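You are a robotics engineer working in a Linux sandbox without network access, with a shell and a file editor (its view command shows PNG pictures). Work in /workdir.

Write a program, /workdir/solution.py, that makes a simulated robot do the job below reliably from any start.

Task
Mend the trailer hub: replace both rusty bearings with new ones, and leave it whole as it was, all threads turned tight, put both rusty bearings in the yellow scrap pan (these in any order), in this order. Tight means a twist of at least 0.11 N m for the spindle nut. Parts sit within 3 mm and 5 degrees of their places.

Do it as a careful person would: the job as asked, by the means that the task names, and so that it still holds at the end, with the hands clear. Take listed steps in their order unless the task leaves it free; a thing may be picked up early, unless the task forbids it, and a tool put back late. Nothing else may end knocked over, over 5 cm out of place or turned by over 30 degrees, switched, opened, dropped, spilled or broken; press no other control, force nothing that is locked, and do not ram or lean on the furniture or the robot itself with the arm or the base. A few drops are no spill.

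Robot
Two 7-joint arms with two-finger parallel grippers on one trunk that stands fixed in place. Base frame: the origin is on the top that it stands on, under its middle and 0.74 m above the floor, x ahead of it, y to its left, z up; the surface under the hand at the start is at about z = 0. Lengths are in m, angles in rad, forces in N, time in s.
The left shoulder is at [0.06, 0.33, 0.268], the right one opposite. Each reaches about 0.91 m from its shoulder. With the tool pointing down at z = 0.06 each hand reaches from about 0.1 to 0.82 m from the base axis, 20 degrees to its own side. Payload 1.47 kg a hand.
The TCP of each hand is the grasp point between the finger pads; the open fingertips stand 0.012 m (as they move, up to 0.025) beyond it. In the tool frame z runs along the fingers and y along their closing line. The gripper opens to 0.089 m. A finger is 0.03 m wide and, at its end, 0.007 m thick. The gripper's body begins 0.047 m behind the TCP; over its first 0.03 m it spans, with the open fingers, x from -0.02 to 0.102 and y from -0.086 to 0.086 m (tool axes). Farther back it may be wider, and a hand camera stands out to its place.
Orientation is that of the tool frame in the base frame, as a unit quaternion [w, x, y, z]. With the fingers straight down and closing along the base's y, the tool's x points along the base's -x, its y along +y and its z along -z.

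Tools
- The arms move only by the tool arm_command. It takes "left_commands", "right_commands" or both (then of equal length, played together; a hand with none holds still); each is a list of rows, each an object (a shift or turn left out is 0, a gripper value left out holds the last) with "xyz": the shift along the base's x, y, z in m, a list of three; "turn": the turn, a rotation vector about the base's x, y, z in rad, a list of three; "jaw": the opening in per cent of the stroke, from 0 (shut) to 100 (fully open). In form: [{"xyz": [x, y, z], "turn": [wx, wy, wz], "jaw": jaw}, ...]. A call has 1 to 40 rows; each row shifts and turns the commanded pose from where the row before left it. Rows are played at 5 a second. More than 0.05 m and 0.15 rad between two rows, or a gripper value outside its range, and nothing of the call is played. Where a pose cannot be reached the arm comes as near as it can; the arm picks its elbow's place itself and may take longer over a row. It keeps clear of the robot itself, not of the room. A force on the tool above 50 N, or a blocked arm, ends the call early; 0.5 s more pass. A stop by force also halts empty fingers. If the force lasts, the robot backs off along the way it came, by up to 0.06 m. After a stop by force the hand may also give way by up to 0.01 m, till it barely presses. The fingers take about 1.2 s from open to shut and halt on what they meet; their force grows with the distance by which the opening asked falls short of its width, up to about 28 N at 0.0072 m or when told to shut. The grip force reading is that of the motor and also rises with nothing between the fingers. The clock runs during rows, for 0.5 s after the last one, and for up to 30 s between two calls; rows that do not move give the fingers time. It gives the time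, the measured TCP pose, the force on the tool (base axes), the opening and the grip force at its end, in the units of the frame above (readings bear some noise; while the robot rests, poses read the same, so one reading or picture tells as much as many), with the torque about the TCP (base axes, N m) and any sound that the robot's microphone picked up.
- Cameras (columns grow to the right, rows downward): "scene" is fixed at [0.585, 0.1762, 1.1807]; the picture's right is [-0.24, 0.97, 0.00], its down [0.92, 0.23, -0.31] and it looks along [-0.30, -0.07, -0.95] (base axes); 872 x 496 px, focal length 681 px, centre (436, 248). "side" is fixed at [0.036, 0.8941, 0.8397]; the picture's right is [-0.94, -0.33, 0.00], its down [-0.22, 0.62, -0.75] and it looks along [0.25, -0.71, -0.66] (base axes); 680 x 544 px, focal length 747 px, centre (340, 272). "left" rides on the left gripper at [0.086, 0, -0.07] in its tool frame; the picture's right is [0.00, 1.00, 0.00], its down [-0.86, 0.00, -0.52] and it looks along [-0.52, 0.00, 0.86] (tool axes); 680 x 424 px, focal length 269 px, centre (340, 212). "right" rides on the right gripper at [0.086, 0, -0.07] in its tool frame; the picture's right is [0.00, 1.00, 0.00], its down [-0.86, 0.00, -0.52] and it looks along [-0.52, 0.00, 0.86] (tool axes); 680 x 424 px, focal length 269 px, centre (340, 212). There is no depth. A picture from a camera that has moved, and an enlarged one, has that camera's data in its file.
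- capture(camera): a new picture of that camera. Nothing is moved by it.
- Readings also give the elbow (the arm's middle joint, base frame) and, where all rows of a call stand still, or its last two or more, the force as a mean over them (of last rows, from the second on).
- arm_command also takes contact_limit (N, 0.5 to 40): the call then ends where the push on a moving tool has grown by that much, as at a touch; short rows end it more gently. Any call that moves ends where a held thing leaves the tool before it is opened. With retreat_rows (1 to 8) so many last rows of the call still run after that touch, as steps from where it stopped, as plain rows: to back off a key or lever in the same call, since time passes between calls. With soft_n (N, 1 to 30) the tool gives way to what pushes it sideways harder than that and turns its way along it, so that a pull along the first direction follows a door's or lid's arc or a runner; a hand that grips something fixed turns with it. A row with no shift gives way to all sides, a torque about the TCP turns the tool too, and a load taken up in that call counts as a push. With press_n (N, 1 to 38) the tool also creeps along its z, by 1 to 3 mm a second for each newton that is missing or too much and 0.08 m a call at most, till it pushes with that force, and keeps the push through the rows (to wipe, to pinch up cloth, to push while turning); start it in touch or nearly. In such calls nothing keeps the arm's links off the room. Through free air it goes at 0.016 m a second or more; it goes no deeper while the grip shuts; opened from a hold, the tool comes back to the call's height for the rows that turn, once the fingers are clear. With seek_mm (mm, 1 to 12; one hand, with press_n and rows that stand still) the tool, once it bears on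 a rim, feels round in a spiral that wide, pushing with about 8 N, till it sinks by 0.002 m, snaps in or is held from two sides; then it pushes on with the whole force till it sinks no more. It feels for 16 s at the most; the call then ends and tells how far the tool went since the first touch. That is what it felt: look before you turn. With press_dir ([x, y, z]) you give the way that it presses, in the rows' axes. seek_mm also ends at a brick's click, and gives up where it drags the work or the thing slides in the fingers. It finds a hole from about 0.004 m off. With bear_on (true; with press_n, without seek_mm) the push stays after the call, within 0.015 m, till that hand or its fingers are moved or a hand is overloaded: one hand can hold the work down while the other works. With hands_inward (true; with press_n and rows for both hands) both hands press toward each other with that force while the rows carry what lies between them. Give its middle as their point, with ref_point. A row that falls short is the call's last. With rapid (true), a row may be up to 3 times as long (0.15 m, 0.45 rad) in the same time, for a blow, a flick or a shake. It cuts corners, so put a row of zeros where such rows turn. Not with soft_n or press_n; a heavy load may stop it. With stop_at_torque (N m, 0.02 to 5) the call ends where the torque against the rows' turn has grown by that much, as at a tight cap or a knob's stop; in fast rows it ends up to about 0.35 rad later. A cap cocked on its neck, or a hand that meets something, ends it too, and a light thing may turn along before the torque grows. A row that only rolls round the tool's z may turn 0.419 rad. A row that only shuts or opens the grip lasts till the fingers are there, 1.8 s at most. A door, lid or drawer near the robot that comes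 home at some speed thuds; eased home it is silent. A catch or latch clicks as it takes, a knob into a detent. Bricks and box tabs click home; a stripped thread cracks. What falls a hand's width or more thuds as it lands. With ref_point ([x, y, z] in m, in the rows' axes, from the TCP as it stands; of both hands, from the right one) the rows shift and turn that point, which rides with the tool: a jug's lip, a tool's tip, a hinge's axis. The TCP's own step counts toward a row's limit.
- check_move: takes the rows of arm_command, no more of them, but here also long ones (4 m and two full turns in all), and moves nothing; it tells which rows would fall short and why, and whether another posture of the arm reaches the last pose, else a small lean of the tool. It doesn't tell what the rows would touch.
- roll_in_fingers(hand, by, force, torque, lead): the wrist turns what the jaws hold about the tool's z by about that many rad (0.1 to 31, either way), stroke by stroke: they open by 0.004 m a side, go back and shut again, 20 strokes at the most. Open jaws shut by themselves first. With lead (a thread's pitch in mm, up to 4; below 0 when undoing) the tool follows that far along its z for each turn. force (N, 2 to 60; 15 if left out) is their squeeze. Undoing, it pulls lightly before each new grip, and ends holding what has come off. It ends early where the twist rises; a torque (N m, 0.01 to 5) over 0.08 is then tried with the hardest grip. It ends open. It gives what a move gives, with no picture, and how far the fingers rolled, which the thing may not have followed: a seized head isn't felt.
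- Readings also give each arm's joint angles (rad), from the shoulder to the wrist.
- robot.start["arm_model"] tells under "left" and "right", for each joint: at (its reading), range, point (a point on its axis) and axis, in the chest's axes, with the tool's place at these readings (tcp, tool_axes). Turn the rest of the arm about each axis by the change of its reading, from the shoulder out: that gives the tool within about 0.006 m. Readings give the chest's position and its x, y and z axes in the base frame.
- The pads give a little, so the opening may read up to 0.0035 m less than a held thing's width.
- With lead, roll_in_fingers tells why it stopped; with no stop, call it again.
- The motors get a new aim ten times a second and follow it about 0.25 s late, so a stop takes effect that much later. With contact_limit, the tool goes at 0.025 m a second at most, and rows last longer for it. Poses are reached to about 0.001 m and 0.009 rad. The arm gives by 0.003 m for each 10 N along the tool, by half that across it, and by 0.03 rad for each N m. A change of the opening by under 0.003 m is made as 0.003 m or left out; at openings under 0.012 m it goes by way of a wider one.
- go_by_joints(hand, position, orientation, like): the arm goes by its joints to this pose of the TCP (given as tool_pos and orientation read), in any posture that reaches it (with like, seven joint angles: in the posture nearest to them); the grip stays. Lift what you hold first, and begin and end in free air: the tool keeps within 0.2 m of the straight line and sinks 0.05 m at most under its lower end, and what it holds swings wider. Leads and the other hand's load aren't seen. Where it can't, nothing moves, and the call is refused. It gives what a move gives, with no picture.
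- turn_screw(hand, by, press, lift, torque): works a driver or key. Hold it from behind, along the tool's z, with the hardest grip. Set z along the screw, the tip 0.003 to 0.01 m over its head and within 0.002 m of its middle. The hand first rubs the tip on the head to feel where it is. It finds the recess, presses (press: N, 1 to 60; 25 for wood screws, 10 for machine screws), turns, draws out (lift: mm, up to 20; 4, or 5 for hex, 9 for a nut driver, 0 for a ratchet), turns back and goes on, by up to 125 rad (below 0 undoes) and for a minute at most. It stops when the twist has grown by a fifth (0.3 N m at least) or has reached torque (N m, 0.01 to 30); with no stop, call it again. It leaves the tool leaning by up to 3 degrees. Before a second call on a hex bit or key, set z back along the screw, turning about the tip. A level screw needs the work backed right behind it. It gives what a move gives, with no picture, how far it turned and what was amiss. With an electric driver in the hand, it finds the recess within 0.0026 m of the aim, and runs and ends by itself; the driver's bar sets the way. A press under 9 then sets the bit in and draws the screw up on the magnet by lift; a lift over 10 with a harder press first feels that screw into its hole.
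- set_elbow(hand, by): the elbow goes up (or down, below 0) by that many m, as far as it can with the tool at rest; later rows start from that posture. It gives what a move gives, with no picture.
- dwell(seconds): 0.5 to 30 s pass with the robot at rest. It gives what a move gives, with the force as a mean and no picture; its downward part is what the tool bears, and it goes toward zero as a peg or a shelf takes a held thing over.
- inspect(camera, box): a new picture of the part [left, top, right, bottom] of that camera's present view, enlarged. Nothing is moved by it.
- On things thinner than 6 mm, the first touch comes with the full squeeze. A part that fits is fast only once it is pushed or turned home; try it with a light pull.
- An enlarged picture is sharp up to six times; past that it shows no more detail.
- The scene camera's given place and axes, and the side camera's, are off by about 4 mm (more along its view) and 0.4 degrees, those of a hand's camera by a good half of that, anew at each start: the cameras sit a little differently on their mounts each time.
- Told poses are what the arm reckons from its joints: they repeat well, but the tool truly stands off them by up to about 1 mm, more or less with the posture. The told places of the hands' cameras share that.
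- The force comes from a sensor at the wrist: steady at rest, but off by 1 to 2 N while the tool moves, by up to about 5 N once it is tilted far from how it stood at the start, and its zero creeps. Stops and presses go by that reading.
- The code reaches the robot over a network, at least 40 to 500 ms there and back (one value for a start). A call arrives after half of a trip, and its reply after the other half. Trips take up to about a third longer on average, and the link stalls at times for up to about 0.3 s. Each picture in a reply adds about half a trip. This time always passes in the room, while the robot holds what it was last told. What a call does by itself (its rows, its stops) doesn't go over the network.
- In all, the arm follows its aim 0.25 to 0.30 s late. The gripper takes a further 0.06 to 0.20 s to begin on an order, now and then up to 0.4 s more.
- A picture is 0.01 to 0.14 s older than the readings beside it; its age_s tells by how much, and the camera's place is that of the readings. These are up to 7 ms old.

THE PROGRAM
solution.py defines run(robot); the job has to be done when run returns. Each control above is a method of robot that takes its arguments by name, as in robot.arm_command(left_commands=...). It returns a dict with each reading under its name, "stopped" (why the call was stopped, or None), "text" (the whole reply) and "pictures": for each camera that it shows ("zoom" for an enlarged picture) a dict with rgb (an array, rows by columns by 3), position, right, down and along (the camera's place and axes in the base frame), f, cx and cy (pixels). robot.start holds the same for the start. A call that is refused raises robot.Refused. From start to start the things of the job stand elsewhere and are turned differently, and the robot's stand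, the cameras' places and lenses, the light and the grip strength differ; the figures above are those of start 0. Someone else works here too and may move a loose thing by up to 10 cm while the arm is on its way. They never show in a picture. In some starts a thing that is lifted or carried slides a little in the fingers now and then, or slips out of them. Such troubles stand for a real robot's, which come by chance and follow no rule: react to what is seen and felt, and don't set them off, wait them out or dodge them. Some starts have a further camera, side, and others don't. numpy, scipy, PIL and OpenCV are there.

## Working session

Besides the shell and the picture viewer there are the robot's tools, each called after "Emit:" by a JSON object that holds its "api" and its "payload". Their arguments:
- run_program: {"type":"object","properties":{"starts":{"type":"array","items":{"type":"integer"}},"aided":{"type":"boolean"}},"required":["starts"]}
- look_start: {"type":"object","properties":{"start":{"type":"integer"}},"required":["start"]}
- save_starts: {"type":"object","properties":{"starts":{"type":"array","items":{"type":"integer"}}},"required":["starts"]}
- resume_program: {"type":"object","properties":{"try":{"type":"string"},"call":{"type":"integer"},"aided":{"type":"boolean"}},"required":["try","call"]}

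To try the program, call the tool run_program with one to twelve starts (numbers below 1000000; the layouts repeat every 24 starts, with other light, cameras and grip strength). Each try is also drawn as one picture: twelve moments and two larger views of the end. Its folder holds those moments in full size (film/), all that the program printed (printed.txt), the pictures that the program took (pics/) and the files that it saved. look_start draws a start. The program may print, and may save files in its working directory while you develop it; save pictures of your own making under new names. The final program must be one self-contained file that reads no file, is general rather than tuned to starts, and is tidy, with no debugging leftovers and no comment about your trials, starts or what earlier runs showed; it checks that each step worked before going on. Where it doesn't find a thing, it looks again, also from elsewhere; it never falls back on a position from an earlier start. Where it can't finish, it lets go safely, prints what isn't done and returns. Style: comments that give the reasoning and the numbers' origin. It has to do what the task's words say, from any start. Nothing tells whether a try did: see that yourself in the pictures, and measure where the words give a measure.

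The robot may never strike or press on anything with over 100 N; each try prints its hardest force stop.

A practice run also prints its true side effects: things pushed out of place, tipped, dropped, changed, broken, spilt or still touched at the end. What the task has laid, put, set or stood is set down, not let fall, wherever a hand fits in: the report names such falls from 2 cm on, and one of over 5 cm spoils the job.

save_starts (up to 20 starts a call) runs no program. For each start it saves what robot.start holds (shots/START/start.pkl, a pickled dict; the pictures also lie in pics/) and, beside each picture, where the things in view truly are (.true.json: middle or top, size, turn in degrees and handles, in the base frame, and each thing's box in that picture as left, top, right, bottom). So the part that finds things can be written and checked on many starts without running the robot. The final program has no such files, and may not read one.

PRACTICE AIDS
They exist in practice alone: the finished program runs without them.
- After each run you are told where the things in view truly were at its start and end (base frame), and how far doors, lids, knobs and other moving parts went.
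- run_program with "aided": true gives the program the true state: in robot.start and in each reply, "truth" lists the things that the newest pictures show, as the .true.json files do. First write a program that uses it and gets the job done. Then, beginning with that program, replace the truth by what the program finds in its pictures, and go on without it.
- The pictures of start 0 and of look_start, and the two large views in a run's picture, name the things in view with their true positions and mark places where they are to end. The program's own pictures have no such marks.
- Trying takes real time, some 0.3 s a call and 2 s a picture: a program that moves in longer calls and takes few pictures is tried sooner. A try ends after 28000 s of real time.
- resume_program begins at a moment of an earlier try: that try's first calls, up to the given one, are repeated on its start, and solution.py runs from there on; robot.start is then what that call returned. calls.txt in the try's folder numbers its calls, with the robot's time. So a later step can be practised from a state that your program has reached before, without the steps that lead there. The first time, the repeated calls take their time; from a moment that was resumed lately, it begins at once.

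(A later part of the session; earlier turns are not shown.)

```bash
cd /workdir && cat dev/p2_vision.py
```

```text
# ---------------------------------------------------------------- the hand's own shape

def tip_reach(width):
    """How far the fingertips stand beyond the TCP: they swing on 55 mm links, from 12 mm when open."""
    return np.sqrt(0.055 ** 2 - (width / 2 - 0.009) ** 2) - 0.030


def hand_boxes(width):
    """The hand as boxes (low, high) in the tool frame, measured in pictures of it; the pads come first."""
    w, t = width / 2 / MM, tip_reach(width) / MM
    knuckle = 55 + 0.72 * w
    finger = [((-15, w, t - 9), (15, w + 7, t)),
              ((-15, w, t - 42), (15, w + 13, t - 9)),
              ((-14, w + 2, t - 54), (14, w + 26, t - 42)),
              ((-14, w + 2, t - 88), (14, knuckle, t - 54))]
    boxes = [box for low, high in finger
             for box in ((low, high), ((low[0], -high[1], low[2]), (high[0], -low[1], high[2])))]
    boxes += [((-22, -50, -85), (28, 50, -47)),       # palm
              ((-38, -50, -160), (38, 50, -85)),      # motor
              ((-56, -17, -120), (-30, 17, -82)),     # plug
              ((-45, -45, -290), (45, 45, -160)),     # wrist
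              ((38, -6, -126), (80, 6, -88)),         # camera bracket
              ((74, -15, -98), (108, 15, -64))]       # camera
    return np.array(boxes) * MM


def hand_points(width):
    """Points over the hand's surface, at most 7 mm apart: closer than the thinnest thing around, a stud."""
    clouds = []
    for low, high in hand_boxes(width):
        lines = [np.linspace(a, b, 2 + int((b - a) / 0.007)) for a, b in zip(low, high)]
        grid = np.stack(np.meshgrid(*lines), -1).reshape(-1, 3)
        clouds.append(grid[box_distance(grid, low, high) > -1e-6])
    return np.vstack(clouds)


# ---------------------------------------------------------------- pictures

# The least and most hue (degrees), saturation and brightness (as a share of the picture's median).
RED = ((-25, 0.5, 0.2), (27, 1, 9))         # the cap, and rust
YELLOW = ((32, 0.55, 0.6), (60, 1, 9))      # the pan; the board's wood stays under a saturation of 0.5
DARK = ((-180, 0, 0.3), (180, 0.35, 0.72))  # the mat
PALE = ((-180, 0, 1.15), (180, 0.28, 9))    # the leaflet

TABLE = np.array([(0.0, -0.66), (0.74, 0.66)])  # the part of the top ahead of the trunk that the hands reach


def on_table(points):
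    return box_distance(points[..., :2], *TABLE) <= 0


def lookup(image, uv):
    flat = uv.reshape(-1, 2).astype(np.float32)
    padded = np.resize(flat, (len(flat) // 1000 + 1, 1000, 2))
    values = cv2.remap(image, padded, None, cv2.INTER_LINEAR, borderMode=cv2.BORDER_CONSTANT)
    return values.reshape(-1, image.shape[2])[:len(flat)].reshape(*uv.shape[:-1], -1)


class Mount:
    """How a camera truly sits, as a shift and turn in its own axes, with what is still unsure of it."""

    def __init__(self, shift, tilt):
        self.error = np.zeros(6)
        self.covariance = np.diag([shift] * 3 + [tilt] * 3) ** 2


class View:
    """One picture with its camera, and the hand that may stand in front of it."""

    def __init__(self, picture, mount, tool=None, width=None):
        self.rgb, self.f = picture["rgb"], picture["f"]
        self.centre = np.array([picture["cx"], picture["cy"]]) - 0.5
        axes = np.column_stack([picture["right"], picture["down"], picture["along"]])
        self.told = Pose(picture["position"], Rotation.from_matrix(axes).as_matrix())
        self.mount, self.tool, self.width = mount, tool, width
        self.size = np.array(self.rgb.shape[1::-1])
        self.fields = {}

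    def camera(self, error=None):
        error = self.mount.error if error is None else error
        return self.told @ Pose(error[:3], turn(error[3:]))

    def project(self, points, error=None):
        local = self.camera(error).to_local(points)
        return self.centre + self.f * local[..., :2] / np.maximum(local[..., 2:], 1e-3)

    def painted(self, paint):
        """Which pixels have one of the colours RED, YELLOW, DARK or PALE."""
        hue, saturation, value = cv2.split(cv2.cvtColor(cv2.blur(self.rgb, (3, 3)), cv2.COLOR_RGB2HSV))
        colour = np.dstack([wrap(2.0 * hue, 360), saturation / 255, value / np.median(value)])
        return np.all((colour >= paint[0]) & (colour <= paint[1]), axis=2).astype(np.uint8)

    def share_of(self, paint, points):
        """The share of the points in view that have a colour."""
        points = points[self.shows(points)]
        return lookup(self.painted(paint)[..., None], self.project(points)).mean() if len(points) else 0.0

    def patches(self, paint, z, least):
        """The middles, on the level z, of the largest patches of a colour that cover so many square metres."""
        _, _, stats, middles = cv2.connectedComponentsWithStats(cv2.erode(self.painted(paint), np.ones((3, 3))))
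        found = [(area / self.pixels_per_metre(p) ** 2, p)
                 for area, p in zip(stats[1:, 4], self.on_plane(middles[1:], z)) if on_table(p)]
        return [p for area, p in sorted(found, key=lambda patch: -patch[0])[:3] if area > least]

    def on_plane(self, uv, z):
        camera = self.camera()
        rays = np.concatenate([(uv - self.centre) / self.f, np.ones_like(uv[..., :1])], -1) @ camera.R.T
        return camera.p + rays * (z - camera.p[2]) / np.minimum(rays[..., 2:], -1e-3)

    def pixels_per_metre(self, point):
        return self.f / max(self.camera().to_local(point)[2], 0.02)

    def box_around(self, point, size):
        """The box for an enlargement that shows so many metres from top to bottom; past six times it gains nothing."""
        half = self.size / 2 * np.clip(size * self.pixels_per_metre(point) / self.size[1], 1 / 6, 1)
        middle = np.clip(self.project(point), half, self.size - half)
        return [int(round(v)) for v in (*(middle - half), *(middle + half))]

    def shows(self, points):
        """Whether points lie in the picture and not behind the hand's own fingers."""
        uv = self.project(points)
        seen = np.all((uv > 3) & (uv < self.size - 4), axis=-1)
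        if self.tool is not None:
            eye = self.tool.to_local(self.camera().p)
            rays = self.tool.to_local(points) - eye + 1e-9
            for low, high in hand_boxes(self.width)[:9]:
                a, b = (low - eye) / rays, (high - eye) / rays
                enter = np.minimum(a, b).max(axis=-1)
                seen &= ~((enter < np.maximum(a, b).min(axis=-1)) & (enter > 0) & (enter < 0.97))
        return seen

    def thin_edges(self):
        """Edges one pixel wide, as their direction at twice its angle, so that light and dark sides count alike."""
        image = cv2.GaussianBlur(np.log(self.rgb.astype(np.float32) + 30), (0, 0), 1.2)
        gx, gy = cv2.Scharr(image, -1, 1, 0) / 32, cv2.Scharr(image, -1, 0, 1) / 32
        field = np.dstack([(gx * gx - gy * gy).sum(2), 2 * (gx * gy).sum(2)])
        power = np.linalg.norm(field, axis=2, keepdims=True)
        angle = np.arctan2(field[..., 1], field[..., 0]) / 2
        across = np.dstack([np.cos(angle), np.sin(angle)])
        grid = np.dstack(np.meshgrid(*map(np.arange, self.size)))
        ridge = (power >= lookup(power, grid + across)) & (power > lookup(power, grid - across))
        # An edge counts by half where it is five times as steep as the picture's grain.
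        grain = max(25 * np.percentile(power, 35), 0.008 ** 2)
        return (ridge * field / (power + grain)).astype(np.float32)

    def cornered(self, points, radius, known):
        """How much the edges around each point run in different directions, apart from those of known bodies."""
        field, scale = self.edge_field(1).copy(), self.pixels_per_metre(points.mean(axis=0))
        covered = np.zeros(field.shape[:2], np.uint8)
        for shape, pose in known:
            surface = pose.to_world(shape.surface)
            u, v = self.project(surface[self.shows(surface)]).round().astype(int).T
            covered[v, u] = 1
        field[cv2.dilate(covered, np.ones((int(0.006 * scale) + 1,) * 2)) > 0] = 0
        window = (int(2.2 * radius * scale),) * 2
        mixed = cv2.blur(np.linalg.norm(field, axis=2), window) - np.linalg.norm(cv2.blur(field, window), axis=2)
        return lookup(mixed[..., None], self.project(points))[:, 0]

    def edge_field(self, blur):
        """The thin edges spread by so many pixels, scaled so that a clear straight edge peaks near 1."""
        blur = round(max(blur, 0.7), 1)
        if not self.fields:
            self.fields[0] = self.thin_edges()
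        if blur not in self.fields:
            self.fields[blur] = cv2.GaussianBlur(self.fields[0], (0, 0), blur) * np.float32(blur * 2.5)
        return self.fields[blur]

    def normals(self, edges):
        """Unit normals in the picture of edge points given as rows of point and tangent."""
        along = unit(self.project(edges[:, :3] + 1e-4 * edges[:, 3:]) - self.project(edges[:, :3]))
        return np.c_[-along[:, 1], along[:, 0]]

    def response(self, uv, normals, blur):
        doubled = np.c_[normals[:, 0] ** 2 - normals[:, 1] ** 2, 2 * normals[:, 0] * normals[:, 1]]
        found = lookup(self.edge_field(blur), uv)
        return found[..., 0] * np.float32(doubled[:, 0]) + found[..., 1] * np.float32(doubled[:, 1])


RAY_STEPS = np.cumsum(np.minimum(0.4 * 1.12 ** np.arange(60), 3.0)) * MM


def unhidden(points, eye, bodies):
    """Whether the lines from points to the eye pass all (shape, pose) bodies."""
    rays = points[:, None] + RAY_STEPS[:, None] * unit(eye - points)[:, None]
    free = np.ones(len(points), bool)
    for shape, pose in bodies:
        free[free] = shape.distance(pose.to_local(rays[free])).min(axis=1) > -0.25 * MM
    return free


def thinned(rows, most):
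    return rows[np.linspace(0, len(rows) - 1, min(len(rows), most)).round().astype(int)]


def seen_edges(view, shape, pose, others=(), most=1200):
    """The edge points of a shape, in its own frame, that a view should show."""
    eye = view.camera().p
    edges = thinned(shape.edges(pose.to_local(eye)), most)
    edges = edges[view.shows(pose.to_world(edges[:, :3]))]
    return edges[unhidden(pose.to_world(edges[:, :3]), eye, [(shape, pose), *others])]


def agreement(found, normals):
    """The mean response of an outline in the direction where it is weakest, so that no straight edge passes for it."""
    angles = np.arange(4) * np.pi / 4
    weights = (normals @ [np.cos(angles), np.sin(angles)]) ** 4 + 1e-3
    return (np.clip(found, -0.3, 1) @ np.float32(weights / weights.sum(axis=0))).min(axis=-1)


def match(views, shape, pose, others=(), slack=0.25 * MM):
    """The share of a shape's visible outline that lies on edges, in the view where it is least."""
    shares = []
    for view in views:
        edges = placed(seen_edges(view, shape, pose, others), pose)
        if len(edges) > 25:
            blur, normals = max(slack * view.pixels_per_metre(pose.p), 1.0), view.normals(edges)
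            shares.append(agreement(view.response(view.project(edges[:, :3]), normals, blur), normals))
    return float(min(shares, default=0.0))


def fit(views, shape, pose, spread, others=(), windows=(1.5, 0.8, 0.4, 0.2), axes=np.eye(3), calibrate=False):
    """Pull a shape's outline onto the pictures' edges, in ever narrower windows (mm).

    spread: how far the pose may be off, as three shifts and three turns, along and about the axes.
    With calibrate, the mount of the views' camera is refined along with the pose.
    """
    mount = views[0].mount
    size = 12 if calibrate else 6
    prior = np.zeros((12, 12))
    for block in (slice(0, 3), slice(3, 6)):
        prior[block, block] = axes @ np.diag(1 / np.maximum(spread[block], 1e-5) ** 2) @ axes.T
    prior[6:, 6:] = np.linalg.inv(mount.covariance)
    prior, state = prior[:size, :size], np.zeros(size)
    stiffness = prior

    def pixels(view, edges, x):
        error = mount.error + x[6:] if calibrate else None
        return view.project(pose.moved(x[:3], x[3:6]).to_world(edges[:, :3]), error)

    for window in windows:
        now = pose.moved(state[:3], state[3:6])
        tracks = []
        for view in views:
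            edges = seen_edges(view, shape, now, others)
            if len(edges):
                normals, uv = view.normals(placed(edges, now)), pixels(view, edges, state)
                slopes = np.column_stack([((pixels(view, edges, state + 1e-5 * e) - uv) * normals).sum(1) / 1e-5
                                          for e in np.eye(size)])
                tracks.append((view, edges, normals, slopes, max(window * MM * view.pixels_per_metre(now.p), 0.8)))
        for _ in range(6):
            stiffness, pull = prior.copy(), -prior @ state
            for view, edges, normals, slopes, reach in tracks:
                offsets = np.arange(-3 * reach, 3 * reach + 0.01, min(reach / 2, 1.0))[:, None]
                found = view.response(pixels(view, edges, state) + offsets[..., None] * normals, normals, 0.7)
                found = np.maximum(found, 0) ** 2 * np.exp(-0.5 * (offsets / reach) ** 2) * (offsets[1] - offsets[0])
                total = found.sum(0) + 1e-9
                # Neighbouring points share their errors, so each counts as if it were off by 3 pixels.
                weight = total / (total + 0.3) / 3.0 ** 2
                stiffness += slopes.T @ (slopes * weight[:, None])
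                pull += slopes.T @ (weight * (found * offsets).sum(0) / total)
            state += 1.4 * np.linalg.solve(stiffness, pull)
    if calibrate:
        mount.error = mount.error + state[6:]
        mount.covariance = np.linalg.inv(stiffness)[6:, 6:]
    return pose.moved(state[:3], state[3:6])


def scan(view, shape, pose, shifts, slack, others=()):
    """How well the outline of a shape matches at each of many shifts from a pose."""
    edges = placed(thinned(seen_edges(view, shape, pose, others, 320), 120), pose)
    if len(edges) < 20:
        return np.zeros(len(shifts))
    camera = view.camera()
    x, y, z = np.float32(camera.to_local(edges[:, :3]).T)[:, None] + np.float32(shifts @ camera.R).T[..., None]
    uv = np.dstack([x, y]) * (view.f / np.maximum(z, 1e-3))[..., None] + np.float32(view.centre)
    normals = view.normals(edges)
    return agreement(view.response(uv, normals, slack * view.pixels_per_metre(pose.p)), normals)


def square_grid(reach, step):
    line = np.arange(-round(reach / step), round(reach / step) + 1) * step
    return np.array(list(itertools.product(line, line, [0.0])))


def best_shift(views, shape, pose, reach, others=()):
    """The pose, shifted in the level to where its outline matches best."""
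    shifts = square_grid(reach, 1 * MM)
    scores = sum(scan(view, shape, pose, shifts, 0.6 * MM, others) for view in views)
    return pose.moved(shifts[np.argmax(scores)])
```

```bash
cd /workdir && cat dev/p3_parts.py dev/p4_arm.py dev/p5_search.py dev/dbg.py
```

```text
# ---------------------------------------------------------------- the parts
# Sections in mm, measured in enlarged pictures of the parts; a loose part's origin is its middle.

def ring(half, marks=()):
    """A ring with two like faces, from the upper half of its section."""
    return Turned([(r, -z) for r, z in half[::-1]] + half, [(r, side * z) for r, z in marks for side in (-1, 1)])


BEARING = ring([(20.5, 8), (19.5, 9), (13.5, 9), (12.85, 8.1)], marks=[(15.4, 9), (16.4, 9)])
SPACER = ring([(16, 17), (13.5, 17), (12.85, 16.1)])
WASHER = ring([(18, 3), (10.8, 3), (10.3, 2.1)])
NUT = Nut(30, 15, 20)
CAP = Turned([(26.2, -25), (29.35, -25), (29.35, 19.5), (27.85, 23), (0, 25), (0, 15), (26.2, 15)])
HUB = Hub([(20.85, -27), (29.35, -27), (29.35, -23), (56, -23), (56, -15), (29.35, -15), (29.35, 19), (26, 19),
           (26, 26), (25, 27), (21.8, 27), (20.85, 25.8), (20.85, 19), (16.7, 19), (16.7, -15), (20.85, -15)],
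          stud=[(0, -15), (5, -15), (5, 2), (4, 3), (0, 3)], pitch_radius=45)
SPINDLE = Turned([(0, 25), (33.7, 25), (33.7, 31), (16, 31), (16, 67), (12.5, 67), (12.5, 132.5), (10, 137),
                  (10, 152.5), (8, 155), (0, 155)])

# The larger things have their origin on the table.
PLATE = Slab((-60, -80, 15), (60, 80, 25))
PLANK = Slab((-110, -340, 0), (110, 340, 15))
MAT = Slab((-100, -138, 15), (100, 130, 17))    # on the plank, with the stand beyond its +y edge
BOARD = Group([(PLANK, Pose()), (MAT, Pose())])
PAN_FLOOR = Slab((-50, -70, 0), (50, 70, 4))
PAN = Group([(PAN_FLOOR, Pose())]
            + [(wall, level_pose((0, 0, 0), yaw)) for yaw in (0, np.pi)
               for wall in (Slab((51, -75, 0), (55, 75, 28)), Slab((-55, 71, 0), (55, 75, 28)))])
# An A3 sheet on a prop that leans it back at 60 degrees.
LEAFLET = Group([(Slab((0, -210, -2), (297, 210, 0)), Pose([-0.06, 0, 0.008], turn([0, -np.pi / 3, 0])))])


# ---------------------------------------------------------------- one arm

class Trouble(Exception):
    """A step failed in a way that a new look and another try may mend."""


class Slipped(Trouble):
    """The part has left the fingers."""


def heading(tool):
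    """The yaw, as tool_axes takes it, of a tool that may lean."""
    x = swing(tool.axis, -UP) @ tool.R[:, 0]
    return float(np.arctan2(-x[1], -x[0]))


def rows_through(poses, step, turn_step=0.14):
    """Rows for arm_command that lead through the poses, none longer than the steps."""
    rows = []
    for a, b in zip(poses, poses[1:]):
        shift, by = b.p - a.p, turn_of(b.R @ a.R.T)
        n = int(max(np.linalg.norm(shift) / step, np.linalg.norm(by) / turn_step)) + 1
        rows += [{"xyz": (shift / n).tolist(), "turn": (by / n).tolist()}] * n
    return rows


class Arm:
    STROKE = 0.089
    GIVE = np.array([0.15, 0.15, 0.3]) * MM   # per newton, in the tool's axes, as the robot's data state

    def __init__(self, robot, name):
        self.robot, self.name = robot, name
        self.foot = np.add(robot.start["arm_model"][name]["point"][0], robot.start["chest position"])[:2]
        self.read(robot.start)
        self.mount = Mount(2.5 * MM, 0.005)
        self.first_view = View(robot.capture(camera=name)["pictures"][name], self.mount, self.pose, self.width)
        self.held = None    # the part in the fingers
        self.hold = None    # its pose in the tool's frame

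    def read(self, reply):
        w, x, y, z = reply[self.name + "_orientation"]
        self.pose = Pose(reply[self.name + "_tool_pos"], Rotation.from_quat([x, y, z, w]).as_matrix())
        self.force = np.array(reply[self.name + "_wrist_force"])
        self.torque = np.array(reply[self.name + "_torque"])
        self.width = reply[self.name + "_grip_width"]
        self.last_joint = reply[self.name + "_joint angles"][6] * (1 if self.name == "left" else -1)

    def play(self, rows, **options):
        """Play rows, and tell whether a force or torque stopped them."""
        for first in range(0, len(rows), 40):
            reply = self.robot.arm_command(**{self.name + "_commands": rows[first:first + 40]}, **options)
            self.read(reply)
            trace(self, reply, rows, options)
            if self.held and ("left the tool" in reply["text"] or self.width < 0.8 * self.held.width):
                raise Slipped(f"the {self.held.name} left the fingers")
            if reply["stopped"]:
                return True
            if "out of reach" in reply["text"]:
                self.shortfall = reply["text"]
        return False

    def set_jaws(self, width):
        self.play([{"jaw": float(np.clip(100 * width / self.STROKE, 0, 100))}])

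    def rest(self):
        """Stand still for the mean of a few force readings."""
        self.play([{"xyz": [0, 0, 0]}] * 3)
        return self.force

    def shift(self, by, step=10 * MM, **options):
        return self.play(rows_through([self.pose, self.pose.moved(by)], step), **options)

    def settle(self, goal):
        """Take up what a move in free air has left between the tool and its goal.

        Every move overshoots by some 0.3 mm, so a small remainder is only halved.
        """
        for _ in range(3):
            miss, by = goal.p - self.pose.p, turn_of(goal.R @ self.pose.R.T)
            if np.linalg.norm(miss) < 0.5 * MM and np.linalg.norm(by) < 0.012:
                return
            share = 0.5 if np.linalg.norm(miss) < 1.2 * MM else 0.9
            if self.play(rows_through([self.pose, self.pose.moved(share * miss, share * by)], 10 * MM), contact_limit=10):
                break
        if np.linalg.norm(goal.p - self.pose.p) > 2 * MM or np.linalg.norm(goal.R - self.pose.R) > 0.04:
            raise Trouble(f"the {self.name} hand does not get to its place")

    def bearing_of(self, tool):
        """The direction from the arm's foot to its wrist, 0.2 m behind the TCP."""
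        x, y = (tool.p - 0.2 * tool.axis)[:2] - self.foot
        return np.arctan2(y, x)

    def winding(self, tool):
        """About what the last joint reads: 0 with the camera facing away from the arm's foot, its stops near pi."""
        return wrap(heading(tool) - self.bearing_of(tool) - np.pi)

    def path(self, start, goal):
        """Poses along a line that stays off the arm's own foot, rolling the way that keeps the wrist off its stops."""
        wound = self.last_joint + wrap(self.winding(start) - self.last_joint)
        roll = self.winding(goal) - wound + wrap(self.bearing_of(goal) - self.bearing_of(start))
        nearest = min(0.2, *[np.linalg.norm(end.p[:2] - self.foot) for end in (start, goal)])
        count = int(max(np.linalg.norm(goal.p - start.p) / 0.02, abs(roll) / 0.12,
                        np.linalg.norm(goal.axis - start.axis) / 0.1)) + 2
        poses = []
        for t in np.linspace(0, 1, count):
            p = start.p + t * (goal.p - start.p)
            p[:2] = self.foot + unit(p[:2] - self.foot) * max(np.linalg.norm(p[:2] - self.foot), nearest)
            axis = unit(start.axis + t * (goal.axis - start.axis))
            poses.append(Pose(p, swing(-UP, axis) @ tool_axes(heading(start) + t * roll)))
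        return poses

    def can_follow(self, poses):
        """Ask the robot whether it reaches a way through the poses, thinned out to what one call takes."""
        poses = [self.pose] + [poses[i] for i in np.unique(np.linspace(0, len(poses) - 1, 39).round().astype(int))]
        rows = rows_through(poses, np.inf, np.inf)
        return "fall short" not in self.robot.check_move(**{self.name + "_commands": rows})["text"]

    def look(self, point=None, size=np.inf):
        """A picture from the hand's camera, enlarged to show so many metres around a point."""
        first = self.first_view
        if point is not None:
            point = first.tool.to_world(self.pose.to_local(point))
            reply = self.robot.inspect(camera=self.name, box=first.box_around(point, size))
        else:
            reply = self.robot.capture(camera=self.name)
        return View(reply["pictures"][self.name if point is None else "zoom"], self.mount, self.pose, self.width)


# ---------------------------------------------------------------- searching

def find_fixture(views, shape, paint, painted, reach, yaws):
    """Find a thing that stands flat on the table by its colour, then by its outline; None if it does not show.

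    painted: points of it, in its own frame, that have the colour. reach: how far their middle may be from a patch's.
    """
    painted = thinned(painted, 200)
    middle, step = painted.mean(axis=0), reach / 12
    shifts = square_grid(reach, step)
    best, best_score = None, 0.25
    for view in views:
        for patch in view.patches(paint, middle[2], np.prod(np.ptp(painted[:, :2], axis=0)) / 6):
            tries = []
            for yaw in yaws:
                pose = level_pose(patch - turn(yaw * UP) @ middle, yaw)
                scores = scan(view, shape, pose, shifts, 0.7 * step)
                tries.append((scores.max(), pose.moved(shifts[np.argmax(scores)])))
            for _, pose in sorted(tries, key=lambda t: -t[0])[:2]:
                pose = fit([view], shape, pose, [step, step, 0, 0, 0, yaws[1] - yaws[0]], windows=(step / MM, 3, 1.5))
                score = match([view], shape, pose, slack=1.5 * MM) * view.share_of(paint, pose.to_world(painted))
                if score > best_score and on_table(pose.p):
                    best, best_score = pose, score
    return best


class Relief:
    """The height of whatever stands on the table, in cells of 2 mm."""

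    CELL, CORNER, SIZE = 2 * MM, np.array([-0.3, -1.0]), np.array([650, 1000])

    def __init__(self, bodies, margin=0.0):
        self.heights = np.zeros(self.SIZE, np.float32)
        for shape, pose in bodies:
            points = pose.to_world(shape.surface)
            np.maximum.at(self.heights, self.cells(points), points[:, 2].astype(np.float32))
        size = 2 * int(round(margin / self.CELL)) + 1
        self.heights = cv2.dilate(self.heights, cv2.getStructuringElement(cv2.MORPH_ELLIPSE, (size, size)))

    def cells(self, points):
        return tuple(np.clip(((points[:, :2] - self.CORNER) / self.CELL).astype(int), 0, self.SIZE - 1).T)

    def under(self, points):
        return self.heights[self.cells(points)]

    def gap(self, points):
        """How far the points could sink before the first of them touches."""
        return float((points[:, 2] - self.under(points)).min())


def attitudes(part):
    """The ways in which a part may have come to lie: flat, on an edge or on its side, and upside down if that shows."""
    tilts = (0, 0.4, 0.8, 1.2, np.pi / 2) + (() if part.reversible else (2.2, np.pi))
    for tilt in tilts:
        headings = np.arange(0, 2 * np.pi, np.pi / 6) if 0 < tilt < np.pi else [0.0]
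        spins = np.arange(0, part.period, np.pi / 12 if len(headings) == 1 else np.pi / 6) if part.period else [0.0]
        for heading_, spin in itertools.product(headings, spins):
            yield turn(heading_ * UP) @ turn([0, tilt, 0]) @ turn(spin * UP)


def sightings(view, part, middle, ground, others):
    """Where a picture of the table around a point may show a part, as (score, pose), the best first."""
    spots = middle * [1, 1, 0] + square_grid(0.18, 2.5 * MM)
    spots[:, 2] = ground.under(spots)
    spots = spots[view.shows(spots) & on_table(spots)]
    if not len(spots):
        return []
    # Most of the table is bare, so only the spots with most edges around them are tried.
    spots = spots[np.argsort(-view.cornered(spots + part.shape.top * UP, part.shape.radius, others))[:1500]]
    tries = []
    for tile in np.unique(np.floor(spots[:, :2] / 0.12), axis=0):
        near = spots[np.all(np.floor(spots[:, :2] / 0.12) == tile, axis=1)]
        for R in attitudes(part):
            pose = Pose(near.mean(axis=0) - (part.shape.surface @ R[2]).min() * UP, R)
            scores = scan(view, part.shape, pose, near - near.mean(axis=0), 1.2 * MM)
            tries.append((scores.max(), pose.moved(near[np.argmax(scores)] - near.mean(axis=0))))
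    found = []
    for _, pose in sorted(tries, key=lambda t: -t[0]):
        if len(found) < 8 and sum(np.linalg.norm(pose.p - other.p) < 0.02 for _, other in found) < 3:
            pose = fit([view], part.shape, pose, part.spread(3 * MM, 1 * MM, 0.2 if pose.tilt else 0.02), windows=(2, 1.2, 0.7))
            found.append((match([view], part.shape, pose, slack=0.5 * MM), pose))
    return sorted(found, key=lambda t: -t[0])


import pickle, time as _time
np.set_printoptions(precision=4, suppress=True, linewidth=200)
CALLS=[0]
_LOG=open('trace.txt','w')
def log(*a): print(*a,file=_LOG,flush=True)
def trace(arm, reply, rows, options):
    extra=[l[:150] for l in reply['text'].split('\n') if not l.startswith(('left_','right_','time','chest','left joints','right joints'))]
    d=np.sum([r.get('xyz',[0,0,0]) for r in rows],0)*1000; w=np.sum([r.get('turn',[0,0,0]) for r in rows],0)
    log(f"   t{reply['time']:.0f} {arm.name[0]} n{len(rows)} d{np.round(d,1)} w{np.round(w,2)} {rows[0].get('jaw','')} {options or ''} -> {np.round(arm.pose.p*1000,1)} hd{heading(arm.pose):.2f} F{arm.force} T{arm.torque} w{arm.width*1000:.1f} j7 {reply[arm.name+'_joint angles'][6]:.2f} el{np.round(reply[arm.name+'_elbow'],2)}", extra or '')
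def truth(robot, names='', cam='scene'):
    r=robot.capture(camera=cam); T=r.get('truth',[]); T=T['things'] if isinstance(T,dict) else T
    for t in T:
        if any(k in t['name'] for k in names.split()): log('      TRUTH',t['name'],t.get('centre'),'yaw',t.get('yaw'),'tilt',t.get('tilt'))
    return T
```

```bash
cd /workdir && cat dev/e11.py dev/e12.py dev/e13.py
```

```text
class P:
    def __init__(s,name,shape,width,seat,depth): s.name,s.shape,s.width,s.seat,s.depth=name,shape,width*MM,seat*MM,depth*MM
def grip_on(part,pose,yaw,lean=0):
    t=tip_reach(part.width); R=tool_axes(yaw,lean); x=-11*MM if lean else 0
    low=(15*MM+x)*abs(np.sin(lean))
    ref=pose.p+pose.axis*(part.shape.foot+part.depth+low)
    return Pose(ref-R@[x,0,t],R)
class X:
    def __init__(s,robot):
        s.robot=robot; s.L,s.R=Arm(robot,'left'),Arm(robot,'right')
        s.stack=[P('inner',BEARING,41,76,2),P('spacer',SPACER,32,102,14),P('hub',HUB,58.7,100,25),P('outer',BEARING,41,128,10.5),P('washer',WASHER,36,140,1.7),P('nut',NUT,30,151,2.5),P('cap',CAP,58.7,144,15)]
        s.parts={p.name:p for p in s.stack}
    def go(s,goal,exact=True,a=None,over=None):
        a=a or s.L
        if over:
            hi=lambda p:Pose([*p.p[:2],max(over,p.p[2])],p.R)
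            path=[a.pose]+a.path(hi(a.pose),hi(goal))+[goal]
        else: path=a.path(a.pose,goal)
        a.play(rows_through(path,0.025)+[{"xyz":[0,0,0]}])
        if exact: a.settle(goal)
    def group(s): return Group([(SPINDLE,Pose())]+[(p.shape,Pose([0,0,p.seat],turn(UP*getattr(p,'yaw',0)))) for p in s.stack])
    def survey(s,calibrate=False,yaws=(-np.pi*1.5,-np.pi,-np.pi/2),tag=''):
        vs=[]
        for yaw in yaws:
            s.go(Pose(s.H.p*[1,1,0]+[0,0,.215 if calibrate else .2],tool_axes(yaw)),False,over=.2)
            vs.append(s.L.look(s.H.p+[0,0,.135],.11 if calibrate else .085))
        s.H=fit(vs,s.group(),s.H,np.array([.005,.005,.0003,1e-4,1e-4,.1]),windows=(4,2.5,1.5,.8,.4,.2) if calibrate else (1.5,.8,.4,.2),calibrate=calibrate)
        print('SPINDLE',tag,[p.name for p in s.stack],s.H.p*1000,s.H.yaw,match(vs,s.group(),s.H),s.L.mount.error*1000)
    def grab(s,p,pose,yaw,lean=0,over=.2):
        L=s.L; g=grip_on(p,pose,yaw,lean); L.set_jaws(p.width+.015)
        s.go(g.raised(.02),over=over); L.shift(g.p-L.pose.p,3*MM,contact_limit=6); L.rest()
        L.set_jaws(0); L.rest(); L.held=p; L.hold=L.pose.inverse()@pose
    def inhand(s):
        L=s.L; p=L.held; po=L.pose@L.hold
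        v=L.look(po.p,2.6*p.shape.radius)
        q=fit([v],p.shape,po,np.array([.002,.002,.002,.05,.05,.05 if p.name in('hub','nut') else 1e-5]))
        h=L.pose.inverse()@q
        print('INHAND',p.name,(h.p-L.hold.p)*1000,turn_of(h.R@L.hold.R.T),match([v],p.shape,q))
        return h
    def release(s,p):
        L=s.L; p.pose=L.pose@L.hold; L.held=None; L.set_jaws(p.width+.015); L.rest()
    def park(s,p,xy,over):
        L=s.L
        goal=Pose([*xy,.017-p.shape.foot+.008],(L.pose@L.hold).R)@L.hold.inverse()
        s.go(goal,False,over=over); L.shift(-.014*UP,1*MM,contact_limit=2.5); L.rest()
        s.release(p); print('PARKED',p.name,p.pose.p*1000); L.shift(.07*UP)
        s.find(p,True)
    def find(s,p,many=False):
        L=s.L; vs=[]
        for yaw in ((-np.pi*1.5,-np.pi*1.25,-np.pi*.9) if many else (-np.pi*1.25,)):
            s.go(Pose(p.pose.p+[0,0,.06+p.shape.top],tool_axes(yaw)),False,over=.11)
            vs.append(L.look(p.pose.p,3*p.shape.radius))
        q=fit(vs,p.shape,p.pose,np.array([.003,.003,.001,.003,.003,.05 if p.name in('hub','nut') else 1e-5]))
        print('FOUND',p.name,q.p*1000,(q.p-p.pose.p)*1000,match(vs,p.shape,q)); p.pose=q
def run(robot):
    x=X(robot); L=x.L; Y=-np.pi
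    x.go(Pose([.42,-.5,.36],tool_axes(-np.pi)),False,x.R)
    T=truth(robot,'cap stand'); x.H=Pose(np.array([t for t in T if 'cap' in t['name']][0]['centre'])*[1,1,0])
    x.go(Pose(x.H.p+[0,0,.33],tool_axes(-np.pi)),False)
    x.survey(True)
    H=x.H.p
    p=x.stack.pop(); x.grab(p,x.H.raised(p.seat),Y)
    for i in range(6): L.shift(1.5*MM*UP,.5*MM); L.rest()
    L.shift(.04*UP,4*MM); x.inhand(); x.park(p,(.34,.10),.21)
    x.survey()
    p=x.stack.pop(); pose=x.H.raised(p.seat)
    y0=-np.pi*4/3
    x.grab(p,pose,y0)
    for k in range(10):
        z0=L.pose.p[2]
        L.play([{'xyz':[0,0,.8*MM]}]+[{'xyz':[0,0,MM/16],'turn':[0,0,np.pi/16]}]*16,stop_at_torque=.5); L.rest()
        if k>=6:
            L.shift(1*MM*UP,.5*MM); f=L.rest()
            if f[2]>-2: break
        L.held=None; L.set_jaws(.045); pose=pose.raised(MM); x.go(grip_on(p,pose,y0)); L.rest(); L.set_jaws(0); L.rest(); L.held=p
    L.shift(.015*UP,2*MM); x.inhand(); x.go(Pose(L.pose.p,tool_axes(Y))); x.park(p,(.27,.12),.2)
    for xy,up,over in (((.2,.12),.03,.2),((.2,.05),.045,.2),((.3,-.01),.095,.22),((.2,-.02),.08,.2)):
        x.survey()
        p=x.stack.pop(); x.grab(p,x.H.raised(p.seat),Y)
        L.shift(5*MM*UP,1*MM); L.rest(); L.shift(up*UP,5*MM); x.inhand(); x.park(p,xy,over)
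    x.survey()
    p=x.stack.pop(); x.grab(p,x.H.raised(p.seat),-np.pi*1.5,.78,over=.2)
    L.shift(5*MM*UP,1*MM); L.rest(); L.shift(.1*UP,5*MM); x.inhand(); x.park(p,(.25,-.17),.2)
    x.survey()
    truth(robot,'bear hub nut washer spacer cap stand')
    print('STATE',{k:(v.pose.p.tolist(),v.pose.R.tolist()) for k,v in x.parts.items()},x.H.p.tolist(),L.mount.error.tolist())


class P:
    def __init__(s,name,shape,width,seat,depth): s.name,s.shape,s.width,s.seat,s.depth=name,shape,width*MM,seat*MM,depth*MM
def grip_on(part,pose,yaw,lean=0):
    t=tip_reach(part.width); R=tool_axes(yaw,lean); x=-11*MM if lean else 0
    low=(15*MM+x)*abs(np.sin(lean))
    ref=pose.p+pose.axis*(part.shape.foot+part.depth+low)
    return Pose(ref-R@[x,0,t],R)
class X:
    def __init__(s,robot):
        s.robot=robot; s.L,s.R=Arm(robot,'left'),Arm(robot,'right')
        s.stack=[P('inner',BEARING,41,76,2),P('spacer',SPACER,32,102,14),P('hub',HUB,58.7,100,25),P('outer',BEARING,41,128,10.5),P('washer',WASHER,36,140,1.7),P('nut',NUT,30,151,2.5),P('cap',CAP,58.7,144,15)]
        s.parts={p.name:p for p in s.stack}
    def go(s,goal,exact=True,a=None,over=None):
        a=a or s.L
        if over:
            hi=lambda p:Pose([*p.p[:2],max(over,p.p[2])],p.R)
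            path=[a.pose]+a.path(hi(a.pose),hi(goal))+[goal]
        else: path=a.path(a.pose,goal)
        a.play(rows_through(path,0.025)+[{"xyz":[0,0,0]}])
        if exact: a.settle(goal)
    def group(s): return Group([(SPINDLE,Pose())]+[(p.shape,Pose([0,0,p.seat],turn(UP*getattr(p,'yaw',0)))) for p in s.stack])
    def survey(s,calibrate=False,yaws=(-np.pi*1.5,-np.pi,-np.pi/2),tag=''):
        vs=[]
        for yaw in yaws:
            s.go(Pose(s.H.p*[1,1,0]+[0,0,.215 if calibrate else .2],tool_axes(yaw)),False,over=.2)
            vs.append(s.L.look(s.H.p+[0,0,.135],.11 if calibrate else .085))
        s.H=fit(vs,s.group(),s.H,np.array([.005,.005,.0003,1e-4,1e-4,.1]),windows=(4,2.5,1.5,.8,.4,.2) if calibrate else (1.5,.8,.4,.2),calibrate=calibrate)
        print('SPINDLE',tag,[p.name for p in s.stack],s.H.p*1000,s.H.yaw,match(vs,s.group(),s.H),s.L.mount.error*1000)
    def grab(s,p,pose,yaw,lean=0,over=.2):
        L=s.L; g=grip_on(p,pose,yaw,lean); L.set_jaws(p.width+.015)
        s.go(g.raised(.02),over=over); L.shift(g.p-L.pose.p,3*MM,contact_limit=6); L.rest()
        L.set_jaws(0); L.rest(); L.held=p; L.hold=L.pose.inverse()@pose
    def inhand(s):
        L=s.L; p=L.held; po=L.pose@L.hold
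        v=L.look(po.p,2.6*p.shape.radius)
        y=L.pose.R[:,1]; ax=np.column_stack([unit(np.cross(y,po.axis)),y,po.axis]); sp=.05 if p.name in('hub','nut') else 0
        sh=square_grid(.004,.0005)@L.pose.R.T
        po=po.moved(sh[np.argmax(scan(v,p.shape,po,sh,.3*MM))])
        q=fit([v],p.shape,po,[.002,.002,.002,0,0,sp],axes=ax,windows=(.8,.4,.2))
        q2=fit([v],p.shape,q,[.002,.002,.002,0,.03,sp],axes=ax,windows=(.4,.2))
        print('   free tilt',turn_of(q2.R@q.R.T)@ax,match([v],p.shape,q2),(q2.p-q.p)*1000)
        h=L.pose.inverse()@q
        print('INHAND',p.name,(h.p-L.hold.p)*1000,turn_of(h.R@L.hold.R.T),match([v],p.shape,q))
        return h
    def release(s,p):
        L=s.L; p.pose=L.pose@L.hold; L.held=None; L.set_jaws(p.width+.015); L.rest()
    def park(s,p,xy,over):
        L=s.L
        goal=Pose([*xy,.017-p.shape.foot+.008],(L.pose@L.hold).R)@L.hold.inverse()
        s.go(goal,False,over=over); L.shift(-.014*UP,1*MM,contact_limit=2.5); L.rest()
        s.release(p); print('PARKED',p.name,p.pose.p*1000); L.shift(.07*UP)
        s.find(p,True)
    def find(s,p,many=False):
        L=s.L; vs=[]
        for yaw in ((-np.pi*1.5,-np.pi*1.25,-np.pi*.9) if many else (-np.pi*1.25,)):
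            s.go(Pose(p.pose.p+[0,0,.06+p.shape.top],tool_axes(yaw)),False,over=.11)
            vs.append(L.look(p.pose.p,3*p.shape.radius))
        q=fit(vs,p.shape,p.pose,np.array([.003,.003,.001,.003,.003,.05 if p.name in('hub','nut') else 1e-5]))
        print('FOUND',p.name,q.p*1000,(q.p-p.pose.p)*1000,match(vs,p.shape,q)); p.pose=q
ST={'inner': ([0.25041869495025254, -0.16942142440962696, 0.023428413496886336], [[0.999827209606636, -0.018263926950399478, -0.003461199583707109], [0.01826791650728817, 0.999832495265413, 0.001124561167782598], [0.00344008091336985, -0.001187595759426043, 0.9999933777078832]]), 'spacer': ([0.19942622358037235, -0.019266196018363695, 0.03415346430393302], [[0.9998434281976463, -0.01760566815133754, -0.00177750919072117], [0.017610092679210973, 0.9998417923255077, 0.002504986057104404], [0.0017331260218806078, -0.0025358959485093217, 0.9999952827418392]]), 'hub': ([0.3002603194661887, -0.010123847754902961, 0.04381624105339127], [[0.9994700271442137, -0.03251727153497492, 0.0015138996882069918], [0.03251725879640378, 0.9994711735658593, 3.303410680437764e-05], [-0.001514173277054103, 1.6211268328768118e-05, 0.9999988535075839]]), 'outer': ([0.20098925384004981, 0.050202233879091056, 0.026065418465315564], [[0.9999789063044766, -0.005319713597292942, -0.0037266061433173336], [0.00532835124215985, 0.9999831320996713, 0.0023117502401885036], [0.0037142454341100657, -0.002331558143305595, 0.9999903840625073]]), 'washer': ([0.20024867829650522, 0.12095586429232726, 0.019950258582158716], [[0.9998666371987671, -0.015448064961272595, 0.005297650968325218], [0.015448653742855076, 0.9998806599612938, -7.023462223131277e-05], [-0.005295933757446841, 0.00015206683100550526, 0.9999859648821662]]), 'nut': ([0.27200814850217364, 0.11941135689379918,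 0.024169420328696622], [[0.4945270795856524, -0.8691620517363711, 0.0005434868060568549], [0.8691587456799069, 0.4945232367378834, -0.0031373769966126816], [0.002458122172990802, 0.0020238941943400302, 0.9999949307309881]]), 'cap': ([0.3390771954852264, 0.1004023113879036, 0.04191307573016225], [[0.9999912831490714, -0.004110824357804256, -0.000731265324277255], [0.004113930361664799, 0.9999823017025884, 0.004297890014197606], [0.0007135845111685314, -0.0043008609247510215, 0.9999904966510698]])}
def setup(robot):
    x=X(robot); L=x.L
    for k,(p,R) in ST.items(): x.parts[k].pose=Pose(p,R)
    L.mount.error=np.array([-3.72,.8,-3.56,3.5,-1.1,.5])*1e-3
    x.H=Pose([.2423,.2509,0])
    x.parts['inner'].pose=Pose([.208,-.092,.026]); x.parts['outer'].pose=Pose([.328,-.108,.026])
    return x
def locate(x,Y=-np.pi):
    L=x.L; x.go(Pose(x.H.p+[0,0,.2],tool_axes(Y)),False,over=.2)
    v=L.look(x.H.p+[0,0,.13],.085); G=x.group()
    q=fit([v],G,x.H,np.array([.003,.003,.0003,.003,.003,.1]))
    x.H=Pose(q.to_world([0,0,.14])*[1,1,0]); print('SPINDLE',[p.name for p in x.stack],x.H.p*1000,turn_of(q.R),match([v],G,q))
def hover(x,p,yaw,lean):
    L=x.L
    goal=Pose(x.H.p+[0,0,.155+.012-p.shape.foot],(tool_axes(yaw,lean)@L.hold.R))
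    x.go(goal@L.hold.inverse(),False,over=(goal@L.hold.inverse()).p[2])
    L.hold=x.inhand()
    v=L.look(x.H.p+[0,0,.135],.085); G=x.group(); o=[(p.shape,L.pose@L.hold)]
    q=fit([v],G,x.H,np.array([.001,.001,.0003,.003,.003,.1]),o)
    print('REFINE',(q.to_world([0,0,.14])-x.H.p)*1000,match([v],G,q,o))
    if lean: x.H=Pose(q.to_world([0,0,.14])*[1,1,0])
    po=L.pose@L.hold
    goal=Pose(x.H.p+[0,0,.155+.004-p.shape.foot],swing(po.axis,UP)@po.R)
    x.go(goal@L.hold.inverse())
def lower(x,p,seat):
    L=x.L; zero=L.rest().copy()
    for i in range(12):
        left=(L.pose@L.hold).p[2]-seat
        st=L.shift(-(left+3*MM)*UP,2*MM,contact_limit=4)
        for j in range(4):
            L.play([{'xyz':[0,0,-1*MM]}]+[{'xyz':[0,0,0]}]*3)
            push=L.force-zero; left=(L.pose@L.hold).p[2]-seat
            print('LOWER',p.name,round(left*1000,1),push,st)
            if push[2]>4 and left<1.2*MM: return True
            side=push*[1,1,0]
            if np.linalg.norm(side)>1: L.shift(side*.2*MM)
            if np.linalg.norm(push)<1 and left>2*MM: break
    return False
def run(robot):
    x=setup(robot); L=x.L; x.stack=[]; Y=-np.pi
    locate(x)
    for k,yaw,lean in (('inner',-1.5*np.pi,.78),('spacer',Y,0),('hub',Y,0),('outer',Y,0),('washer',Y,0)):
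        p=x.parts[k]; x.go(Pose(p.pose.p*[1,1,0]+[0,0,.2],tool_axes(Y)),False,over=.2); x.find(p)
        x.grab(p,p.pose,yaw,lean,over=.12); L.shift(.02*UP,3*MM)
        hover(x,p,yaw,lean)
        if not lower(x,p,p.seat): return
        x.release(p); L.shift((.1 if lean else .2-L.pose.p[2])*UP); x.stack.append(p)
        locate(x)
    truth(robot,'bear hub nut washer spacer cap stand')


class P:
    def __init__(s,name,shape,width,seat,depth): s.name,s.shape,s.width,s.seat,s.depth=name,shape,width*MM,seat*MM,depth*MM
def grip_on(part,pose,yaw,lean=0):
    t=tip_reach(part.width); R=tool_axes(yaw,lean); x=-11*MM if lean else 0
    low=(15*MM+x)*abs(np.sin(lean))
    ref=pose.p+pose.axis*(part.shape.foot+part.depth+low)
    return Pose(ref-R@[x,0,t],R)
class X:
    def __init__(s,robot):
        s.robot=robot; s.L,s.R=Arm(robot,'left'),Arm(robot,'right')
        s.stack=[P('inner',BEARING,41,76,2),P('spacer',SPACER,32,102,14),P('hub',HUB,58.7,100,25),P('outer',BEARING,41,128,10.5),P('washer',WASHER,36,140,1.7),P('nut',NUT,30,151,2.5),P('cap',CAP,58.7,144,15)]
        s.parts={p.name:p for p in s.stack}
    def go(s,goal,exact=True,a=None,over=None):
        a=a or s.L
        if over:
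            hi=lambda p:Pose([*p.p[:2],max(over,p.p[2])],p.R)
            path=[a.pose]+a.path(hi(a.pose),hi(goal))+[goal]
        else: path=a.path(a.pose,goal)
        a.play(rows_through(path,0.025)+[{"xyz":[0,0,0]}])
        if exact: a.settle(goal)
    def group(s): return Group([(SPINDLE,Pose())]+[(p.shape,Pose([0,0,p.seat],turn(UP*getattr(p,'yaw',0)))) for p in s.stack])
    def survey(s,calibrate=False,yaws=(-np.pi*1.5,-np.pi,-np.pi/2),tag=''):
        vs=[]
        for yaw in yaws:
            s.go(Pose(s.H.p*[1,1,0]+[0,0,.215 if calibrate else .2],tool_axes(yaw)),False,over=.2)
            vs.append(s.L.look(s.H.p+[0,0,.135],.11 if calibrate else .085))
        s.H=fit(vs,s.group(),s.H,np.array([.005,.005,.0003,1e-4,1e-4,.1]),windows=(4,2.5,1.5,.8,.4,.2) if calibrate else (1.5,.8,.4,.2),calibrate=calibrate)
        print('SPINDLE',tag,[p.name for p in s.stack],s.H.p*1000,s.H.yaw,match(vs,s.group(),s.H),s.L.mount.error*1000)
    def grab(s,p,pose,yaw,lean=0,over=.2):
        L=s.L; g=grip_on(p,pose,yaw,lean); L.set_jaws(p.width+.015)
        s.go(g.raised(.02),over=over); L.shift(g.p-L.pose.p,3*MM,contact_limit=6); L.rest()
        L.set_jaws(0); L.rest(); L.held=p; L.hold=L.pose.inverse()@pose
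    def inhand(s):
        L=s.L; p=L.held; po=L.pose@L.hold
        v=L.look(po.p,2.6*p.shape.radius)
        y=L.pose.R[:,1]; ax=np.column_stack([unit(np.cross(y,po.axis)),y,po.axis]); sp=.05 if p.name in('hub','nut') else 0
        sh=square_grid(.004,.0005)@L.pose.R.T
        po=po.moved(sh[np.argmax(scan(v,p.shape,po,sh,.3*MM))])
        q=fit([v],p.shape,po,[.002,.002,.002,0,0,sp],axes=ax,windows=(.8,.4,.2))
        q2=fit([v],p.shape,q,[.002,.002,.002,0,.03,sp],axes=ax,windows=(.4,.2))
        print('   free tilt',turn_of(q2.R@q.R.T)@ax,match([v],p.shape,q2),(q2.p-q.p)*1000)
        h=L.pose.inverse()@q
        print('INHAND',p.name,(h.p-L.hold.p)*1000,turn_of(h.R@L.hold.R.T),match([v],p.shape,q))
        return h
    def release(s,p):
        L=s.L; p.pose=L.pose@L.hold; L.held=None; L.set_jaws(p.width+.015); L.rest()
    def park(s,p,xy,over):
        L=s.L
        goal=Pose([*xy,.017-p.shape.foot+.008],(L.pose@L.hold).R)@L.hold.inverse()
        s.go(goal,False,over=over); L.shift(-.014*UP,1*MM,contact_limit=2.5); L.rest()
        s.release(p); print('PARKED',p.name,p.pose.p*1000); L.shift(.07*UP)
        s.find(p,True)
    def find(s,p,many=False):
        L=s.L; vs=[]
        for yaw in ((-np.pi*1.5,-np.pi*1.25,-np.pi*.9) if many else (-np.pi*1.25,)):
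            s.go(Pose(p.pose.p+[0,0,.06+p.shape.top],tool_axes(yaw)),False,over=.11)
            vs.append(L.look(p.pose.p,3*p.shape.radius))
        q=fit(vs,p.shape,p.pose,np.array([.003,.003,.001,.003,.003,.05 if p.name in('hub','nut') else 1e-5]))
        print('FOUND',p.name,q.p*1000,(q.p-p.pose.p)*1000,match(vs,p.shape,q)); p.pose=q
ST={'inner': ([0.25041869495025254, -0.16942142440962696, 0.023428413496886336], [[0.999827209606636, -0.018263926950399478, -0.003461199583707109], [0.01826791650728817, 0.999832495265413, 0.001124561167782598], [0.00344008091336985, -0.001187595759426043, 0.9999933777078832]]), 'spacer': ([0.19942622358037235, -0.019266196018363695, 0.03415346430393302], [[0.9998434281976463, -0.01760566815133754, -0.00177750919072117], [0.017610092679210973, 0.9998417923255077, 0.002504986057104404], [0.0017331260218806078, -0.0025358959485093217, 0.9999952827418392]]), 'hub': ([0.3002603194661887, -0.010123847754902961, 0.04381624105339127], [[0.9994700271442137, -0.03251727153497492, 0.0015138996882069918], [0.03251725879640378, 0.9994711735658593, 3.303410680437764e-05], [-0.001514173277054103, 1.6211268328768118e-05, 0.9999988535075839]]), 'outer': ([0.20098925384004981, 0.050202233879091056, 0.026065418465315564], [[0.9999789063044766, -0.005319713597292942, -0.0037266061433173336], [0.00532835124215985, 0.9999831320996713, 0.0023117502401885036], [0.0037142454341100657, -0.002331558143305595, 0.9999903840625073]]), 'washer': ([0.20024867829650522, 0.12095586429232726, 0.019950258582158716], [[0.9998666371987671, -0.015448064961272595, 0.005297650968325218], [0.015448653742855076, 0.9998806599612938, -7.023462223131277e-05], [-0.005295933757446841, 0.00015206683100550526, 0.9999859648821662]]), 'nut': ([0.27200814850217364, 0.11941135689379918,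 0.024169420328696622], [[0.4945270795856524, -0.8691620517363711, 0.0005434868060568549], [0.8691587456799069, 0.4945232367378834, -0.0031373769966126816], [0.002458122172990802, 0.0020238941943400302, 0.9999949307309881]]), 'cap': ([0.3390771954852264, 0.1004023113879036, 0.04191307573016225], [[0.9999912831490714, -0.004110824357804256, -0.000731265324277255], [0.004113930361664799, 0.9999823017025884, 0.004297890014197606], [0.0007135845111685314, -0.0043008609247510215, 0.9999904966510698]])}
def setup(robot):
    x=X(robot); L=x.L
    for k,(p,R) in ST.items(): x.parts[k].pose=Pose(p,R)
    L.mount.error=np.array([-3.72,.8,-3.56,3.5,-1.1,.5])*1e-3
    x.H=Pose([.2423,.2509,0])
    x.parts['inner'].pose=Pose([.208,-.092,.026]); x.parts['outer'].pose=Pose([.328,-.108,.026])
    return x
def locate(x,Y=-np.pi):
    L=x.L; x.go(Pose(x.H.p+[0,0,.2],tool_axes(Y)),False,over=.2)
    v=L.look(x.H.p+[0,0,.13],.085); G=x.group()
    q=fit([v],G,x.H,np.array([.003,.003,.0003,.003,.003,.1]))
    x.H=Pose(q.to_world([0,0,.14])*[1,1,0]); print('SPINDLE',[p.name for p in x.stack],x.H.p*1000,turn_of(q.R),match([v],G,q))
def hover(x,p,yaw,lean):
    L=x.L
    goal=Pose(x.H.p+[0,0,.155+.012-p.shape.foot],(tool_axes(yaw,lean)@L.hold.R))
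    x.go(goal@L.hold.inverse(),False,over=(goal@L.hold.inverse()).p[2])
    L.hold=x.inhand()
    v=L.look(x.H.p+[0,0,.135],.085); G=x.group(); o=[(p.shape,L.pose@L.hold)]
    q=fit([v],G,x.H,np.array([.001,.001,.0003,.003,.003,.1]),o)
    print('REFINE',(q.to_world([0,0,.14])-x.H.p)*1000,match([v],G,q,o))
    if lean: x.H=Pose(q.to_world([0,0,.14])*[1,1,0])
    po=L.pose@L.hold
    goal=Pose(x.H.p+[0,0,.155+.004-p.shape.foot],swing(po.axis,UP)@po.R)
    x.go(goal@L.hold.inverse())
def lower(x,p,seat):
    L=x.L; zero=L.rest().copy()
    for i in range(12):
        left=(L.pose@L.hold).p[2]-seat
        st=L.shift(-(left+3*MM)*UP,2*MM,contact_limit=4)
        for j in range(4):
            L.play([{'xyz':[0,0,-1*MM]}]+[{'xyz':[0,0,0]}]*3)
            push=L.force-zero; left=(L.pose@L.hold).p[2]-seat
            print('LOWER',p.name,round(left*1000,1),push,st)
            if push[2]>4 and left<1.2*MM: return True
            side=push*[1,1,0]
            if np.linalg.norm(side)>1: L.shift(side*.2*MM)
            if np.linalg.norm(push)<1 and left>2*MM: break
    return False
def run(robot):
    x=setup(robot); L=x.L; x.stack=x.stack[:5]; Y=-np.pi
    locate(x)
    p=x.parts['nut']; x.go(Pose(p.pose.p*[1,1,0]+[0,0,.2],tool_axes(Y)),False,over=.2); x.find(p)
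    yaw=p.pose.yaw+np.pi/3*round((-np.pi-p.pose.yaw)/(np.pi/3)); print('yaw',yaw)
    x.grab(p,p.pose,yaw,over=.12); L.shift(.02*UP,3*MM)
    y0=-2*np.pi/3
    hover(x,p,y0,0)
    zero=L.rest().copy()
    L.shift(-.012*UP,1*MM,contact_limit=3); print('NUT z',(L.pose@L.hold).p*1000)
    A=2*np.pi/3
    for k in range(16):
        L.play([{'xyz':[0,0,-.8*MM]}]+[{'xyz':[0,0,0]}]*2)
        st=L.play([{'xyz':[0,0,-2*MM/3/14],'turn':[0,0,-A/14]}]*14+[{'xyz':[0,0,0]}]*3,stop_at_torque=.12)
        print('NUT',k,(L.pose@L.hold).p*1000,L.force-zero,L.torque,st,heading(L.pose))
        if st: break
        L.shift((L.force-zero)*[1,1,1]*.2*MM)
        L.held=None; L.set_jaws(.042)
        L.play([{'turn':[0,0,A/6]}]*6); L.set_jaws(0); L.held=p; L.rest()
    truth(robot,'nut stand')
    for k in range(4):
        L.play([{'turn':[0,0,-.1]}]+[{'xyz':[0,0,0]}]*3)
```

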